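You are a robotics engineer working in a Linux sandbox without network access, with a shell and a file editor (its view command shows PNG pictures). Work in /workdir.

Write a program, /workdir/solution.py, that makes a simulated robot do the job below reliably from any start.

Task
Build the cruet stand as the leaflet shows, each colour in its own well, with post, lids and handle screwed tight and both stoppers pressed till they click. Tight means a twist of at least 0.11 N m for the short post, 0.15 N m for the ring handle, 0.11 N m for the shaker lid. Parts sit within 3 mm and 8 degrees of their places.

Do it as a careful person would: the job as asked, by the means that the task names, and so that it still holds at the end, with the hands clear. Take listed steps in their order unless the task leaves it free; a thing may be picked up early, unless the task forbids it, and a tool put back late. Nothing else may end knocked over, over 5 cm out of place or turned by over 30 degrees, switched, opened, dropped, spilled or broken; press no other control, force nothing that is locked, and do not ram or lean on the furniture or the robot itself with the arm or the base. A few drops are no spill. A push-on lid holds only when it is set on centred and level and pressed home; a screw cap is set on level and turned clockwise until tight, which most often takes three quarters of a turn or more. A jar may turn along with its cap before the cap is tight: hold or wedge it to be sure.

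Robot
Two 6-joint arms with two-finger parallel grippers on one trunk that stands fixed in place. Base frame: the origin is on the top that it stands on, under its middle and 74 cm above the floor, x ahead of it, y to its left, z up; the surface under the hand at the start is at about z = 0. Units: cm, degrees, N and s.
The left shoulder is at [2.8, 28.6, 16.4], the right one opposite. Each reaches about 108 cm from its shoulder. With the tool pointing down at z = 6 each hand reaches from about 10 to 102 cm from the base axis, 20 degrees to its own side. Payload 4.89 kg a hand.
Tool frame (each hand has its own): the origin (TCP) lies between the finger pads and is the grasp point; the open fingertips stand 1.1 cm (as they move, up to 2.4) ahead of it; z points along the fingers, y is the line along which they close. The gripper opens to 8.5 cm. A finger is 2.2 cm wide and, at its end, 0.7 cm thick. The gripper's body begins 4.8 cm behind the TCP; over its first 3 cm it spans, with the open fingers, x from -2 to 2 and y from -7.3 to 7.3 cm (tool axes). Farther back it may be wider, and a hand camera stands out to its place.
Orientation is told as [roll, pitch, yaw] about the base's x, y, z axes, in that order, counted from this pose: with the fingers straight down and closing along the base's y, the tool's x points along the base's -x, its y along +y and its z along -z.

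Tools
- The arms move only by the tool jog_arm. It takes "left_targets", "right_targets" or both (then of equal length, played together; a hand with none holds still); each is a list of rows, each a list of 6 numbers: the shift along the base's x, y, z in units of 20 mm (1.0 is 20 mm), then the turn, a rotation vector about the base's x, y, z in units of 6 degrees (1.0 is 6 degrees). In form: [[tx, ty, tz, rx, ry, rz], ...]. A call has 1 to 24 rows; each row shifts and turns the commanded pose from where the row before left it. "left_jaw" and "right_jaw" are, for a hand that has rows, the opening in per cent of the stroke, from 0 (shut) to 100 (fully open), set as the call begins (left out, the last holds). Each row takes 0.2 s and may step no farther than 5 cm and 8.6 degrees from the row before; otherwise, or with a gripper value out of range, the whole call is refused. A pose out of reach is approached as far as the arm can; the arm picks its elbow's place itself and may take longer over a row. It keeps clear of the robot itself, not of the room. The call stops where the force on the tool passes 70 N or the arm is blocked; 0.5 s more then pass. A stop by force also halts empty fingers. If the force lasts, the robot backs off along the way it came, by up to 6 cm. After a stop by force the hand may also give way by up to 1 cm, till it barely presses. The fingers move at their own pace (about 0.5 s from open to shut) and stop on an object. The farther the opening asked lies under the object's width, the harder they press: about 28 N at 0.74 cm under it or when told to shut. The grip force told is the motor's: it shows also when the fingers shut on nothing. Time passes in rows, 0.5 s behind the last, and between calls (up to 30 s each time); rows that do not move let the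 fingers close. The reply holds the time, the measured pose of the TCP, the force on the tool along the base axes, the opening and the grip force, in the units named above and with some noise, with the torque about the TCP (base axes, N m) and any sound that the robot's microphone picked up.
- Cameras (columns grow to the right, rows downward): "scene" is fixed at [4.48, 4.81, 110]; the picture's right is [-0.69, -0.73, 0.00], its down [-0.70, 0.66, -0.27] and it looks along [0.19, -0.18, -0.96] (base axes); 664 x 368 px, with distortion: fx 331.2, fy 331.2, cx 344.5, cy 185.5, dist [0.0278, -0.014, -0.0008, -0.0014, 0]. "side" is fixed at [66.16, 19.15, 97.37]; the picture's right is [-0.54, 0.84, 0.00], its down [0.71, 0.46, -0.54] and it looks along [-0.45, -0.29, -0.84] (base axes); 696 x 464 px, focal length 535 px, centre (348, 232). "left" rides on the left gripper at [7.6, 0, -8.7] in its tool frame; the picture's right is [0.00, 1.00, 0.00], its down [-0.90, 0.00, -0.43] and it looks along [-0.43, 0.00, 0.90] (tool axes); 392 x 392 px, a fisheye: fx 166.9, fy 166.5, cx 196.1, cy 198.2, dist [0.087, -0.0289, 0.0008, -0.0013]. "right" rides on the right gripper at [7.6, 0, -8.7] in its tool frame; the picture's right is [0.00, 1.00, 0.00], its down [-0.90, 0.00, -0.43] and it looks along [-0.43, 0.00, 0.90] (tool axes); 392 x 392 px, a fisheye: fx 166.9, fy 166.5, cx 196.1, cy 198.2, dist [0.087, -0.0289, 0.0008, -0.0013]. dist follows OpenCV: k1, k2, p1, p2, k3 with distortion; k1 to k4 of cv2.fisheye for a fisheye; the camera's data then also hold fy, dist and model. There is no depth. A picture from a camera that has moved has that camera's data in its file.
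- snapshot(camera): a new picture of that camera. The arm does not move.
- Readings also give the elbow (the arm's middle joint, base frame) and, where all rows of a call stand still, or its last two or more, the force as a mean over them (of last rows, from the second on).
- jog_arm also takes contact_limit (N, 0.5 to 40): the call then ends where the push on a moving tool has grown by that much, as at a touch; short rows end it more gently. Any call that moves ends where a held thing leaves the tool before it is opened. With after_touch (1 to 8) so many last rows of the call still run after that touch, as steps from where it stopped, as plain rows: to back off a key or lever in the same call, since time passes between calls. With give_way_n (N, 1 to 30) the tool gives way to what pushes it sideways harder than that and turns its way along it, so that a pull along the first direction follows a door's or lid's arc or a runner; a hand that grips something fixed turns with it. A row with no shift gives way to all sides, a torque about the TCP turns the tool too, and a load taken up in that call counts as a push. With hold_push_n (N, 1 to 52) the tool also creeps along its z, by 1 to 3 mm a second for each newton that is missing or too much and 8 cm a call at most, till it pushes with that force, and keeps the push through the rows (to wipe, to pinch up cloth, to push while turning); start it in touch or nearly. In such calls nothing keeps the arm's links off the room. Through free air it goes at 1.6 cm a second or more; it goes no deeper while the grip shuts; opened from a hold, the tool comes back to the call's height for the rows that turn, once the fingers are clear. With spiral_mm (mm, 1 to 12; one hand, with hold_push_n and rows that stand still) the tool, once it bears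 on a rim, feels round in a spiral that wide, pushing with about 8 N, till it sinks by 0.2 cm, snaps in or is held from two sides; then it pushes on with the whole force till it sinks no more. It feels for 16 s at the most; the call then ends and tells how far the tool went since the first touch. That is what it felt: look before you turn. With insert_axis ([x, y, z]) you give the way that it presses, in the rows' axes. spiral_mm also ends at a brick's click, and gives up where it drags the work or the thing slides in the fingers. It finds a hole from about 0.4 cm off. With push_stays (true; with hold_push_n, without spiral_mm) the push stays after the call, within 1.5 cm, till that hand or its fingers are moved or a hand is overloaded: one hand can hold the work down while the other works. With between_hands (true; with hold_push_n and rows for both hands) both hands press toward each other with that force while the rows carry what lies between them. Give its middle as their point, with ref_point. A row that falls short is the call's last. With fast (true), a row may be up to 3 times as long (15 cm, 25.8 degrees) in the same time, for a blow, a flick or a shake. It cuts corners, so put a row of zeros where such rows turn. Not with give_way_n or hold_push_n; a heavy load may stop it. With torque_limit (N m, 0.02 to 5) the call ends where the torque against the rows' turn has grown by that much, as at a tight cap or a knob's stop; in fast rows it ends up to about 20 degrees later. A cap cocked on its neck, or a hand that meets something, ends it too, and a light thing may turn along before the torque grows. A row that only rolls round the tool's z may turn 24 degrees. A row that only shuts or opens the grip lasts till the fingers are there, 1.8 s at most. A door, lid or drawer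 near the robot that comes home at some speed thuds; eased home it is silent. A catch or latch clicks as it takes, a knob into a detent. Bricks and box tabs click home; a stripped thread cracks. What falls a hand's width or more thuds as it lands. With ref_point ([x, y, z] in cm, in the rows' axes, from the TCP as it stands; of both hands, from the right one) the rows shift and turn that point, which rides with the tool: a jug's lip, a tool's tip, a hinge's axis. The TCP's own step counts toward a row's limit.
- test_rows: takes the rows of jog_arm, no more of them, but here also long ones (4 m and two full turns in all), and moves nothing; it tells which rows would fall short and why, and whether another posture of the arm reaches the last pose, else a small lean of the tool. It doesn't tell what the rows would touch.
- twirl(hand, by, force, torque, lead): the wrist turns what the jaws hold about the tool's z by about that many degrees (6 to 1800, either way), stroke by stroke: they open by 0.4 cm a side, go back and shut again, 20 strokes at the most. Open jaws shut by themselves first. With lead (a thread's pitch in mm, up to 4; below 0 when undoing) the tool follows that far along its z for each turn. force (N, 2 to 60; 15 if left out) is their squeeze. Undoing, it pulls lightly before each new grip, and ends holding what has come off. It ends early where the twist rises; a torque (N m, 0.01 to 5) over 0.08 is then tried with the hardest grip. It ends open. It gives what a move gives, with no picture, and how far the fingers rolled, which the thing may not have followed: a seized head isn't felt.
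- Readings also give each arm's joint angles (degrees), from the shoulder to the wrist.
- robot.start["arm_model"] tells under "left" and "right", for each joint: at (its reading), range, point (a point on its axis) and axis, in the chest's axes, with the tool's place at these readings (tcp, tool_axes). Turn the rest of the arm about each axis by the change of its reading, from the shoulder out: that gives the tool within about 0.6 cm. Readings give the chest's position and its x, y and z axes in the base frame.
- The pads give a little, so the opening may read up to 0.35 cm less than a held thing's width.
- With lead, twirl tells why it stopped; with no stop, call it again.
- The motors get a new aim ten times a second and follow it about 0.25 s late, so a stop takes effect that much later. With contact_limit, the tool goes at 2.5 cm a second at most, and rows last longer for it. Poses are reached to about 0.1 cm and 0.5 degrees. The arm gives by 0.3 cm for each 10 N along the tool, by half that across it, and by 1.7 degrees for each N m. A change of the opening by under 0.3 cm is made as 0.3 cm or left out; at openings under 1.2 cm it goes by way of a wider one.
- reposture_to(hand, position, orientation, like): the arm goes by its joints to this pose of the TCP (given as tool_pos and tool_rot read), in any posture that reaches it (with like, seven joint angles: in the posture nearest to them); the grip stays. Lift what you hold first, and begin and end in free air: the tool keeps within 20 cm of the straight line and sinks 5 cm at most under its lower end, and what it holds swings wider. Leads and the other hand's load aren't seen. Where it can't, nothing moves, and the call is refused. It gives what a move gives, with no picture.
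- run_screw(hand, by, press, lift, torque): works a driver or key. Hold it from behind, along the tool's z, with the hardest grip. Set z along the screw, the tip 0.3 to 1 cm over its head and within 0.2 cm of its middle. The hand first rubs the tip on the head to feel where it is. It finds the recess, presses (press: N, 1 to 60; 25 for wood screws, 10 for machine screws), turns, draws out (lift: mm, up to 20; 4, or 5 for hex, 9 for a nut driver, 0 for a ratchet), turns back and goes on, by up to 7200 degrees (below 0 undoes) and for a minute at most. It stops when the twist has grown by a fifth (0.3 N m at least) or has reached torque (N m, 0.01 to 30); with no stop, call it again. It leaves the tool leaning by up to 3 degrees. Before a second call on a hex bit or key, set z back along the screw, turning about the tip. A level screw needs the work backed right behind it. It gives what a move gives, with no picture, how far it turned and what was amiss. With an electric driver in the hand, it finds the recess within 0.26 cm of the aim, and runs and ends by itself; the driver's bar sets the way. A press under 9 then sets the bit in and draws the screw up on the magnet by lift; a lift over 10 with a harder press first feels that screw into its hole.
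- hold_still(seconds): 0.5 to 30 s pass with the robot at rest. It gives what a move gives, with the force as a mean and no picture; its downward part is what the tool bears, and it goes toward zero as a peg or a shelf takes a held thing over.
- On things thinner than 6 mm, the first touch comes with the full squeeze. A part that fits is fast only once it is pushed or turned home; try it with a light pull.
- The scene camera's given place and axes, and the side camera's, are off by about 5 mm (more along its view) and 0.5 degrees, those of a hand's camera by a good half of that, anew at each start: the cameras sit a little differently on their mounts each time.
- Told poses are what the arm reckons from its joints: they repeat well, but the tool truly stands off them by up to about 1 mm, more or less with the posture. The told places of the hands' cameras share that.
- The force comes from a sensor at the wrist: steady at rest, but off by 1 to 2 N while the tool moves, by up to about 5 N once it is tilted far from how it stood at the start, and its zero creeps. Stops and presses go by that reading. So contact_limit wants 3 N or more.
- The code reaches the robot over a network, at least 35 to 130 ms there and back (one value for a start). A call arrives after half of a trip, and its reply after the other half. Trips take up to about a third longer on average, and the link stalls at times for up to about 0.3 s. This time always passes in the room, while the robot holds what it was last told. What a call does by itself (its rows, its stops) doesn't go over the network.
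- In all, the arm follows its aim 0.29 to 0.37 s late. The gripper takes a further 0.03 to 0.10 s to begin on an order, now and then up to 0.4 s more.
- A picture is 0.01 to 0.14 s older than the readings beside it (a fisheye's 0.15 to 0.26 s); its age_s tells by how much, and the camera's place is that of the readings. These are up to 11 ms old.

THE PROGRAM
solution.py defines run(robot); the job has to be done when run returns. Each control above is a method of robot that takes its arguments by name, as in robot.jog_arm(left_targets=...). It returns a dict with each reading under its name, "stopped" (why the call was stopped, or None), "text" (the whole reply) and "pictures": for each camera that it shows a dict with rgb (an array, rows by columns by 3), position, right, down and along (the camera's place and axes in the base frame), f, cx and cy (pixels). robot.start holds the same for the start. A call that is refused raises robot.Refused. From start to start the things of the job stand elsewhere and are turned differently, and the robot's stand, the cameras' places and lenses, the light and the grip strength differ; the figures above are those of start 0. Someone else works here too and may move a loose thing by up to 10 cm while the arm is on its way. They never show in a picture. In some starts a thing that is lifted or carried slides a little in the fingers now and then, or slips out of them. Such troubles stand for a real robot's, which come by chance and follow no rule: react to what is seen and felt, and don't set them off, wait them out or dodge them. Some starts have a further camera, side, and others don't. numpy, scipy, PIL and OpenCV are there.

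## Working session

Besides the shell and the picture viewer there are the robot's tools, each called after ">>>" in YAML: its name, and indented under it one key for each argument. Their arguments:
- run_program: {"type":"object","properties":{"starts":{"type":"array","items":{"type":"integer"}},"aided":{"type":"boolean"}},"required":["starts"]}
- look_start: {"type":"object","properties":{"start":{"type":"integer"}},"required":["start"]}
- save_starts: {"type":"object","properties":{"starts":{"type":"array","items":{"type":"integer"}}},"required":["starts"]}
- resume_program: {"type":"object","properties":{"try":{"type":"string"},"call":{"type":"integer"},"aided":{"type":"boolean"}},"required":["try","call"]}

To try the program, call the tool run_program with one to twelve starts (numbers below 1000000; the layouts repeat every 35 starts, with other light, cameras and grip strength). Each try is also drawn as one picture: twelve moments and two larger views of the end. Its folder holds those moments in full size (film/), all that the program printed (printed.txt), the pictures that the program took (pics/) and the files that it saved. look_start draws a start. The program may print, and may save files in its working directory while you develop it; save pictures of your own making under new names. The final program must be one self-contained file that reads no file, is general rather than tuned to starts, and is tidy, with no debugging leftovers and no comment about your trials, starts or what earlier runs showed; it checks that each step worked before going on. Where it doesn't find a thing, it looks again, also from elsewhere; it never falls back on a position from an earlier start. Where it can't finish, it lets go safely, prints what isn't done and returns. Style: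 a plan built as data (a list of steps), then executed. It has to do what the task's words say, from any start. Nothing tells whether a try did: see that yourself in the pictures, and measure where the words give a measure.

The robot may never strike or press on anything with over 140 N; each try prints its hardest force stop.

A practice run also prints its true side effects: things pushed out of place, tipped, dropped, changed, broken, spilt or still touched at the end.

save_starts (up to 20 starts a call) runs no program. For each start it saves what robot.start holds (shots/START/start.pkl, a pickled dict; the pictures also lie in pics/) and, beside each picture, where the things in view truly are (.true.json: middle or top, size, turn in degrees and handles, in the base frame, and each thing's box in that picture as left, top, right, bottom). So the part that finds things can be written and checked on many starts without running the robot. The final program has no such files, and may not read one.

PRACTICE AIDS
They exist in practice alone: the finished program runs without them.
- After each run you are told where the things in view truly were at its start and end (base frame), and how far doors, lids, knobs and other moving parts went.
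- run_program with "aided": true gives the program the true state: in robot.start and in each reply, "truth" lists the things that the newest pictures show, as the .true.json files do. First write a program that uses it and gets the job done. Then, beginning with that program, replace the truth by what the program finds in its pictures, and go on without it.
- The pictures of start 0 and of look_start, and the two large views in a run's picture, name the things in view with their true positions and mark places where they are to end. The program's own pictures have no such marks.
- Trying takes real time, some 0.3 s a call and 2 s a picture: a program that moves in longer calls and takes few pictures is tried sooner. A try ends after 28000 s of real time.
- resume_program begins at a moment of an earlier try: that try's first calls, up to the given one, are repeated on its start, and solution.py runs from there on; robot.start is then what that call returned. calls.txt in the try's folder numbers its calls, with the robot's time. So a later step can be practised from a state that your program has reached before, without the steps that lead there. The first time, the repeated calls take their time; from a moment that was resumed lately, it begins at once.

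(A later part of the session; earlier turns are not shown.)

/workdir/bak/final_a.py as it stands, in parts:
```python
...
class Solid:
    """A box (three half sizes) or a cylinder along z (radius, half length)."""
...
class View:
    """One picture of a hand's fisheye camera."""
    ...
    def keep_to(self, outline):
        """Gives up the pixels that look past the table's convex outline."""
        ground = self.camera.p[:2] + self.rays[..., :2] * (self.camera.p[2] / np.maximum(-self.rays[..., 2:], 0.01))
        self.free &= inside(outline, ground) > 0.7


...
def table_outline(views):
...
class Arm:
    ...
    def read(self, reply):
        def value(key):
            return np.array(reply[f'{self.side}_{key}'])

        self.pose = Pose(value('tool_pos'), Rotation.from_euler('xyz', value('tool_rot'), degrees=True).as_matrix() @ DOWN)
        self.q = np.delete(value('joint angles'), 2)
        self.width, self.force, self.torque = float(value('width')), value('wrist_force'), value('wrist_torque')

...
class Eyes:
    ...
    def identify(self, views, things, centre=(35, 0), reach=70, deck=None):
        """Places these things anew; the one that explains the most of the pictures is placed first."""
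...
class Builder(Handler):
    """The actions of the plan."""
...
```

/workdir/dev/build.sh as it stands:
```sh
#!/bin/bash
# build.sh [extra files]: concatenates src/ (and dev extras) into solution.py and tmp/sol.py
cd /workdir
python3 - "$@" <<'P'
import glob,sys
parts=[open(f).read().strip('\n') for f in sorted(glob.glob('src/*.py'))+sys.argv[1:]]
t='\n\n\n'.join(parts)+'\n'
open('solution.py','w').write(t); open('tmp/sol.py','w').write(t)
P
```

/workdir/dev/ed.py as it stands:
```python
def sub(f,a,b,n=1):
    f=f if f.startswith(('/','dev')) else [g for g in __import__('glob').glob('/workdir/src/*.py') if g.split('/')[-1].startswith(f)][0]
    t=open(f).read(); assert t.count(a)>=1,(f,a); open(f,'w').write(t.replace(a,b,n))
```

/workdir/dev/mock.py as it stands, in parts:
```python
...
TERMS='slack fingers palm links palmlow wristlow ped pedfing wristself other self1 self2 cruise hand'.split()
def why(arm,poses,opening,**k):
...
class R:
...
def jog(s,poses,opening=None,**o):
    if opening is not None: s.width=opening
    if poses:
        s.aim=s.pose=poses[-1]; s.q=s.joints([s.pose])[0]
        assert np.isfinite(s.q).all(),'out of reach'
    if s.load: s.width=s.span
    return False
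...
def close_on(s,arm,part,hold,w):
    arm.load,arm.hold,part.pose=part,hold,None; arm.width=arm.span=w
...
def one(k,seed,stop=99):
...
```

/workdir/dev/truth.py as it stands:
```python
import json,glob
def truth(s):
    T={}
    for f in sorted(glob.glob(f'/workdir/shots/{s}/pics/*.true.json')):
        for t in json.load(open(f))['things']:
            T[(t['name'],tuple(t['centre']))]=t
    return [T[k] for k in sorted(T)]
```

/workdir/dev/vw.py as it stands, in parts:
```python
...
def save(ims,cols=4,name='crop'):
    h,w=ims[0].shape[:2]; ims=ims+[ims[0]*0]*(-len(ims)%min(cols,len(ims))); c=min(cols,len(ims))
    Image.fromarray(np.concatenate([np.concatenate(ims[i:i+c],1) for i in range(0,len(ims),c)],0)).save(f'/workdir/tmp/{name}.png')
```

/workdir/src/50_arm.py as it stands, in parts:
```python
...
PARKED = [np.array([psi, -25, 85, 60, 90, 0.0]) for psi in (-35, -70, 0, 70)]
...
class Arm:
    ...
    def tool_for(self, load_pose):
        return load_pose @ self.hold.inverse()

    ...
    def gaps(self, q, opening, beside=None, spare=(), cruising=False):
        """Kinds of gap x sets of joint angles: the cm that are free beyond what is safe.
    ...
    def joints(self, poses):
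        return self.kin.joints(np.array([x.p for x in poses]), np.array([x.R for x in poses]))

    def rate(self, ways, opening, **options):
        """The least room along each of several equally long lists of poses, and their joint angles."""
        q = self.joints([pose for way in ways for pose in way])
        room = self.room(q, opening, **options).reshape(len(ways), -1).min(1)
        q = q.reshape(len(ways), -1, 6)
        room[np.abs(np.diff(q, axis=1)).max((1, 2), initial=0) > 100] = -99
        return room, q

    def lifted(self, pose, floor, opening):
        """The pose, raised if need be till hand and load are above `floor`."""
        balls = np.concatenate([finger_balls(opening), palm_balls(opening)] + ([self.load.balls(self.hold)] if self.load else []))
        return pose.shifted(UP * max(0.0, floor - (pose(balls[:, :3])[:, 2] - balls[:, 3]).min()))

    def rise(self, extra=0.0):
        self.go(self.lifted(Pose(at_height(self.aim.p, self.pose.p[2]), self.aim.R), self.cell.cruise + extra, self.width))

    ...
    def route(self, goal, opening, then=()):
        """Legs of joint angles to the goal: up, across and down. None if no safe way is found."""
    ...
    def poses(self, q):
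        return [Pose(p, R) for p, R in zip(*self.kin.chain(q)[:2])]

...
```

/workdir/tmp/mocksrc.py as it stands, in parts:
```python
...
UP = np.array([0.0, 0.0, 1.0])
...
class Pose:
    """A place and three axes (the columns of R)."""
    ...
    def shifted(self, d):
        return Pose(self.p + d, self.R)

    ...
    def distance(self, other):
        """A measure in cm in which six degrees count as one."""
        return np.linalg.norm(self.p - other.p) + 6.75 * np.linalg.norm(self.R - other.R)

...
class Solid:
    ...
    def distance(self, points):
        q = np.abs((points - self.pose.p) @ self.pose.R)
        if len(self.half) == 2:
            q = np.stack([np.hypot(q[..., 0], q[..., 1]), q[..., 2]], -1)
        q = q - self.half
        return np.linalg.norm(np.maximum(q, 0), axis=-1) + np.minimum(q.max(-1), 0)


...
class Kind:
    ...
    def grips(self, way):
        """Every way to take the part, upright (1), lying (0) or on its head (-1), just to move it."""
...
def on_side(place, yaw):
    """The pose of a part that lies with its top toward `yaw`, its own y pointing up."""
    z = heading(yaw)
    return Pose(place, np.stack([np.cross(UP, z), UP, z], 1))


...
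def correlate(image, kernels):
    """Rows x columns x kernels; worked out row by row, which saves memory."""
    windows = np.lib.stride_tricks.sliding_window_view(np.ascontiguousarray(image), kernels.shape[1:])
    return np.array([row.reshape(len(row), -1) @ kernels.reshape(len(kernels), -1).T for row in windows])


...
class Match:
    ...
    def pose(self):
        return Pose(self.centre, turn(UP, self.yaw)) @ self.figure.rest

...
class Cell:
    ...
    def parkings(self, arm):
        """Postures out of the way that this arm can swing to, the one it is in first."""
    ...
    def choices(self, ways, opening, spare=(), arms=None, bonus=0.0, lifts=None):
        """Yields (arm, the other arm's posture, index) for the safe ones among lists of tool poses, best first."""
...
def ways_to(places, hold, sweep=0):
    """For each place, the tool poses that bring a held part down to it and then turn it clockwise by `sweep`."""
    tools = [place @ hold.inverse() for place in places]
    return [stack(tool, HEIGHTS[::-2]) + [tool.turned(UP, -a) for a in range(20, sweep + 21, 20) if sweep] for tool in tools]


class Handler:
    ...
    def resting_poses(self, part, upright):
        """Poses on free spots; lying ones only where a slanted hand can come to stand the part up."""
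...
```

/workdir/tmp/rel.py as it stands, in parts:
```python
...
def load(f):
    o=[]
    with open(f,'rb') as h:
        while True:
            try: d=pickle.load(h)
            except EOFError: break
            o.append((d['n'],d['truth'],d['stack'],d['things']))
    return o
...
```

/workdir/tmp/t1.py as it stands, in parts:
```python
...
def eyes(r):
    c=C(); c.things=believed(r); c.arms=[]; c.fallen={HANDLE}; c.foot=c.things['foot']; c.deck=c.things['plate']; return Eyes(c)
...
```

View /workdir/tmp/crop.png

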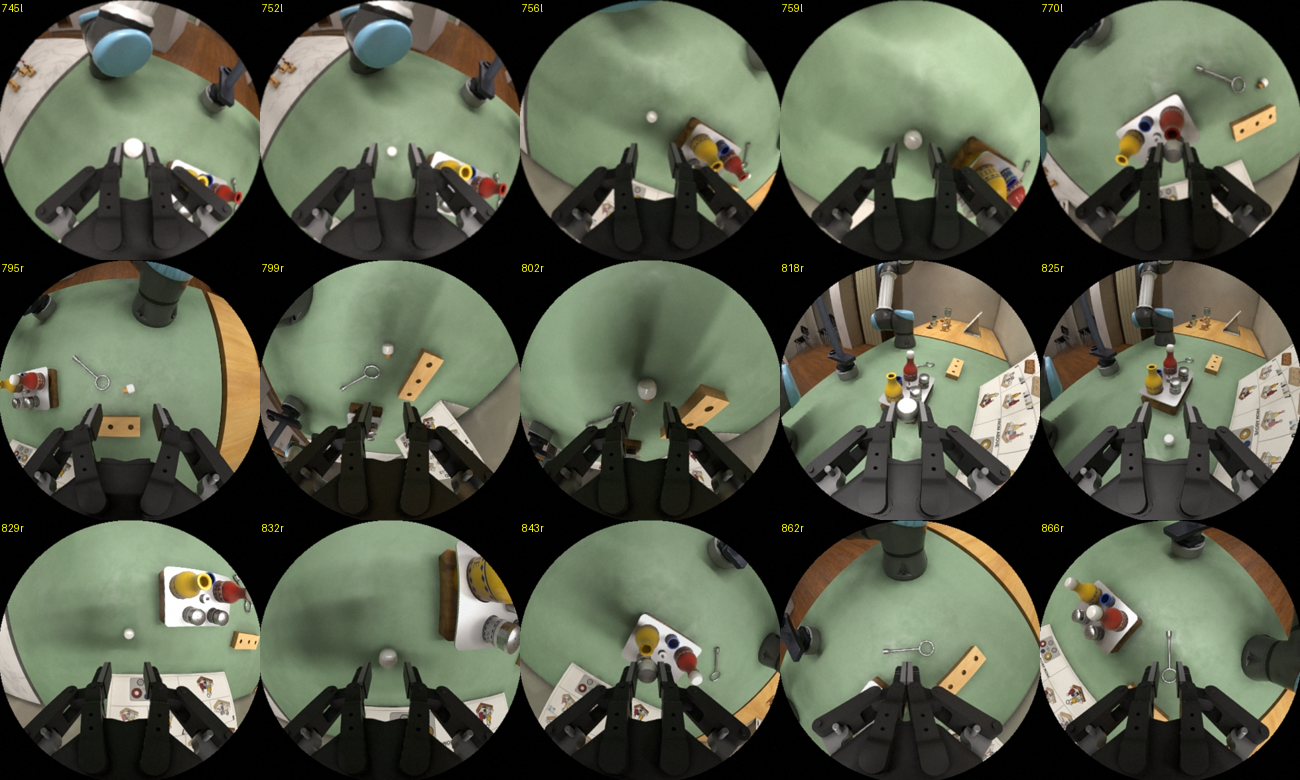

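```bash
cd /workdir && cat > tmp/w217.py <<'E'
import sys; sys.path[:0]=['/workdir/dev','/workdir/tmp']
from mock import *
import json
def tool(f):
    d=json.load(open(f'/workdir/runs/067_start217/pics/{f}.json')); Rm=np.array([d['right'],d['down'],d['along']]).T
    C=np.array([[0,1,0],[-.9,0,-.43],[-.43,0,.9]]).T; T=Rm@np.linalg.inv(C); T=Rotation.from_matrix(T).as_matrix(); return Pose(np.array(d['position'])-T@[7.6,0,-8.7],T)
def state(k):
    B=one(7,0,12); c=B.cell; L,Rr=c.arms
    L.jog([L.poses(PARKED[k][None])[0]]); P=tool('860_right'); P=P.shifted(-UP*3.6); Rr.jog([P])
    part=B.things['stopper 2']; 
    if part.pose is None: print('?')
    part.pose=on_side([32.7,33.5,1.25],-71+180)if 0 else part.pose
    return B,c,L,Rr,part,P
if __name__=='__main__':
  for k in (3,2):
    B,c,L,Rr,part,P=state(k)
    print(k,'wall',c.wall,'leaflet',B.things['leaflet'].pose.p,'part',part.pose.p,part.pose.R[:,2],'q',Rr.q,'parkings',[p[0] for p in c.parkings(L)])
    g=min(part.kind.grips(0),key=lambda g:(part.pose@g.pose).distance(P)); print((part.pose@g.pose).distance(P),g.erects,g.width)
    Rr.jog([part.pose@g.pose]); print(why(Rr,[Rr.pose],3.8,spare=[part]))
    B.close_on(Rr,part,g.hold,g.width); Rr.rise(); print(dict(zip(TERMS,Rr.gaps(Rr.q[None],2.5,cruising=True)[:,0].round(1).tolist())))
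    places=B.resting_poses(part,True); ways=ways_to(places,Rr.hold)
    for _,beside,i in itertools.islice(c.choices(ways,3.5,arms=[Rr]),12):
        t=Rr.tool_for(places[i]); goal=Rr.lifted(t.shifted(UP*3),c.cruise,Rr.width); r=Rr.route(goal,Rr.width)
        print(beside[0],places[i].p,round(places[i].yaw),Rr.joints([goal])[0],r is not None)
    print('park',[Rr.route(Rr.poses(p[None])[0],Rr.width) is not None for p in PARKED])
E
python3 tmp/w217.py 2>&1 | tail -40; python3 - <<'E'
from PIL import Image
Image.open('/workdir/runs/067_start217/film/10_1362s.png').resize((1328,736)).save('/workdir/tmp/crop.png')
E
```

```text
3 wall 76.55587851926573 leaflet [55.6  1.2  0. ] part [33.2 31.9  1.2] [-0.3  0.9  0. ] q [ 65.4  64.1  36.4  85.7 104.  138.2] parkings [np.float64(70.0), np.float64(-35.0), np.float64(-70.0), np.float64(0.0)]
0.41083649320361815 True 2.5
links 1.5 trunk
Traceback (most recent call last):
  File "/workdir/tmp/w217.py", line 20, in <module>
    B.close_on(Rr,part,g.hold,g.width); Rr.rise(); print(dict(zip(TERMS,Rr.gaps(Rr.q[None],2.5,cruising=True)[:,0].round(1).tolist())))
                                        ~~~~~~~^^
  File "/workdir/tmp/mocksrc.py", line 1041, in rise
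    self.go(self.lifted(Pose(at_height(self.aim.p, self.pose.p[2]), self.aim.R), self.cell.cruise + extra, self.width))
    ~~~~~~~^^^^^^^^^^^^^^^^^^^^^^^^^^^^^^^^^^^^^^^^^^^^^^^^^^^^^^^^^^^^^^^^^^^^^^^^^^^^^^^^^^^^^^^^^^^^^^^^^^^^^^^^^^^^
  File "/workdir/tmp/mocksrc.py", line 941, in go
    return self.jog(self.aim.line_to(goal, pace, 7.0) + [goal] * rest, **options)
           ~~~~~~~~^^^^^^^^^^^^^^^^^^^^^^^^^^^^^^^^^^^^^^^^^^^^^^^^^^^^^^^^^^^^^^
  File "/workdir/dev/mock.py", line 30, in jog
    assert np.isfinite(s.q).all(),'out of reach'
           ~~~~~~~~~~~~~~~~~~~~^^
AssertionError: out of reach
```

View /workdir/tmp/crop.png

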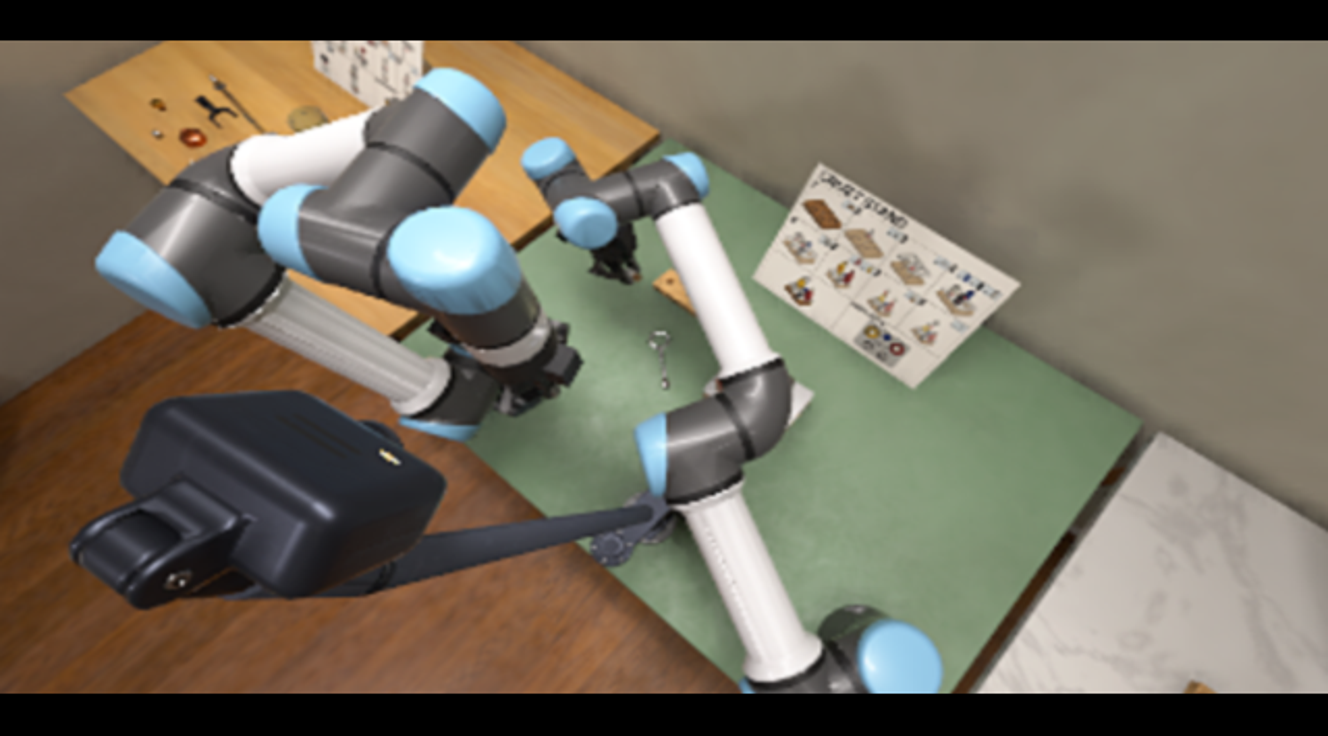

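```bash
cd /workdir && python3 - <<'E'
import sys; sys.path.insert(0,'dev')
from ed import sub
sub('60','''                    room, q = arm.rate(ways, opening, beside=beside, spare=spare)
                    if lifts''','''                    room, q = arm.rate(ways, opening, beside=beside, spare=spare)
                    room = np.fmin(room, (q[:, :, 2].min(1) - ELBOW_BEND) / 8)
                    if lifts''')
sub('50','''PARKED = [''','''ELBOW_BEND = 26.0       # kept wherever a hand works, so that it can still rise from there
PARKED = [''')
E
time timeout 570 python3 dev/mock.py 0 34 2>&1 | cut -c1-220
```

```text
1 0 ok 21s post>rL(20,-9) post>rU(52,4) lid 1>rU(34,-22) lid 2>lU(26,-8) oil>rU(26,-10) stopper 2>rL(24,-2) stopper 2>rU(30,-14) 
0 0 ok 31s oil>rU(30,22) cup>rU(18,-16) lid 1>rU(18,-16) stopper 1>rL(47,-19) stopper 1>rU(18,-16) stopper 2>rL(46,-4) stopper 2>rU(46,-2) 
4 0 ok 17s vinegar>lU(28,22) oil>rU(18,-16) post>rLe(32,-35) post>lU(26,10) stopper 1>rL(23,9) stopper 1>rU(24,10) 
6 0 ok 26s lid 2>rU(22,-12) oil>rU(36,-14) stopper 1>lL(30,-8) stopper 1>lU(22,-14) stopper 2>lL(37,9) stopper 2>lU(30,26) handle>lL(30,-20) 
11 0 ok 21s post>rL(48,-41) post>rU(20,-16) lid 2>rU(32,-22) stopper 1>rL(38,-16) stopper 1>rU(28,-16) stopper 2>rLe(41,-9) stopper 2>rU(42,0) handle>rLe(40,-16) 
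14 0 ok 42s oil>rU(22,8) post>rL(55,26) post>lU(38,2) stopper 1>rL(47,-31) stopper 1>rU(46,-16) handle>rL(22,8) 
22 0 ok 22s post>lL(52,51) post>lU(32,30) pepper>lU(18,16) salt>lU(18,16) oil>rU(42,-10) stopper 1>rLe(35,-15) stopper 1>rU(46,-2) 
29 0 ok 34s vinegar>rU(46,-18) plate>rU(32,-32) stopper 1>lL(25,-7) stopper 1>lU(50,8) stopper 2>lL(23,-5) stopper 2>lU(24,-6) handle>lL(28,-16) 
33 0 ok 26s vinegar>lU(22,-4) salt>rU(28,-16) lid 1>lU(34,0) stopper 1>lL(33,1) stopper 1>lU(42,0) stopper 2>lL(33,1) stopper 2>lU(42,0) 
ok 35 of 35
     oil n 47  z mean 16, >22: 0, >32: 0   over stand 4.5   length 39
    post n 76  z mean 14, >22: 0, >32: 0   over stand 4.8   length 27
   plate n 71  z mean 17, >22: 0, >32: 0   over stand 5.1   length 27
     cup n 37  z mean 15, >22: 1, >32: 0   over stand 3.7   length 39
  pepper n 37  z mean 15, >22: 0, >32: 0   over stand 4.8   length 35
    salt n 40  z mean 15, >22: 1, >32: 1   over stand 4.2   length 36
     lid n 85  z mean 15, >22: 0, >32: 0   over stand 4.0   length 36
 vinegar n 47  z mean 15, >22: 0, >32: 0   over stand 4.5   length 41
 stopper n178  z mean 16, >22: 0, >32: 0   over stand 2.2   length 30
  handle n 74  z mean 18, >22: 0, >32: 0   over stand 5.0   length 30
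real	6m41.746s
user	13m0.259s
sys	0m1.324s
```

```bash
cd /workdir && diff -r bak/src_final_a src; dev/build.sh && cp solution.py bak/final_b.py && tar czf bak/src_ctx11a.tgz src && grep -c "open(\|pickle\|truth" solution.py
ls runs/*/views.pkl | tail -5
```

```text
diff -r bak/src_final_a/40_vision.py src/40_vision.py
6a7,12
> def correlate(image, kernels):
>     """Rows x columns x kernels; worked out row by row, which saves memory."""
>     windows = np.lib.stride_tricks.sliding_window_view(np.ascontiguousarray(image), kernels.shape[1:])
>     return np.array([row.reshape(len(row), -1) @ kernels.reshape(len(kernels), -1).T for row in windows])
> 
> 
189c195
<         strips = [cv2.resize(np.float32(np.concatenate(drawn) == k), None, fx=0.25, fy=0.25, interpolation=cv2.INTER_AREA)
---
>         strips = [cv2.resize(cv2.inRange(drawn.reshape(-1, 4 * side), k, k), None, fx=0.25, fy=0.25, interpolation=cv2.INTER_AREA)
191c197
<         return blur(np.dstack(strips), softness).reshape(len(yaws), side, side, -1)
---
>         return blur(np.dstack(strips) / np.float32(255), softness).reshape(len(yaws), side, side, -1)
199,201c205
<         windows = np.lib.stride_tricks.sliding_window_view(layers, (side, side), (0, 1))
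<         most = np.tensordot(windows[:, :, 0], square, ((2, 3), (1, 2)))
<         found = np.tensordot(windows[:, :, 1:], drawn, ((2, 3, 4), (3, 1, 2)))
---
>         most, found = correlate(layers[..., 0], square), correlate(layers[..., 1:], drawn)
diff -r bak/src_final_a/50_arm.py src/50_arm.py
3a4
> ELBOW_BEND = 26.0       # kept wherever a hand works, so that it can still rise from there
20,21c21,23
<     d = np.linalg.norm(a[..., :, None, :3] - b[..., None, :, :3], axis=-1)
<     return (d - a[..., :, None, 3] - b[..., None, :, 3]).min((-1, -2))
---
>     p, q = a[..., :3], b[..., :3]
>     squares = p @ np.swapaxes(-2 * q, -1, -2) + (p * p).sum(-1)[..., None] + (q * q).sum(-1)[..., None, :]
>     return ((np.sqrt(np.abs(squares, out=squares), out=squares) - b[..., None, :, 3]).min(-1) - a[..., 3]).min(-1)
diff -r bak/src_final_a/60_cell.py src/60_cell.py
110a111
>                     room = np.fmin(room, (q[:, :, 2].min(1) - ELBOW_BEND) / 8)
0
runs/065_start27/views.pkl
runs/065_start28/views.pkl
runs/065_start33/views.pkl
runs/065_start34/views.pkl
runs/065_start9/views.pkl
```

```bash
cd /workdir && cat > tmp/cmpv.py <<'E'
"""Old against new matching on recorded survey views."""
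import sys,pickle,time,glob,os,resource,types
import numpy as np
def load(f):
    m=types.ModuleType(os.path.basename(f)[:-3]); sys.modules[m.__name__]=m; exec(compile(open(f).read(),f,'exec'),m.__dict__); return m
class R:
    Refused=KeyError
    def __init__(s,k): s.start=pickle.load(open(f'/workdir/shots/{k}/start.pkl','rb'))
def records(run):
    f=open(run,'rb')
    while True:
        try: yield pickle.load(f)
        except EOFError: return
A,B=load('bak/final_a.py'),load('bak/final_b.py')
for run in sorted(glob.glob('runs/065_*/views.pkl'))[:3]:
    recs=[r for r in records(run) if 'survey' in r['stack'] and 'calibrate' not in r['stack']]; out=[]
    for m in (B,A):
        b=m.Builder(R(0)); t=time.time()
        views=[m.View(r['picture'],m.Pose(*r['mount']),r['balls'],[m.Solid(m.Pose(*p),h) for p,h in r['solids']]) for r in recs]
        o=m.table_outline(views)
        for v in views: v.keep_to(o)
        b.eyes.identify(views,b.things.values()); out.append(({n:t_.pose for n,t_ in b.things.items()},time.time()-t,resource.getrusage(0).ru_maxrss//1024))
    (n,tn,rn),(o,to,ro)=out
    print(run,len(recs),'new %.1fs %dMB old %.1fs %dMB'%(tn,rn,to,ro),'missing',[k for k in n if n[k] is None],[k for k in o if o[k] is None],'max diff',max((round(float(n[k].distance(o[k])),3),k) for k in n if n[k] and o[k]))
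E
python3 tmp/cmpv.py
```

```text
runs/065_start129/views.pkl 14 new 16.0s 308MB old 16.2s 490MB missing [] [] max diff (0.0, 'vinegar')
runs/065_start15/views.pkl 14 new 16.0s 490MB old 15.5s 498MB missing [] [] max diff (0.0, 'vinegar')
runs/065_start26/views.pkl 14 new 17.2s 498MB old 17.4s 498MB missing ['pepper'] ['pepper'] max diff (0.0, 'vinegar')
```

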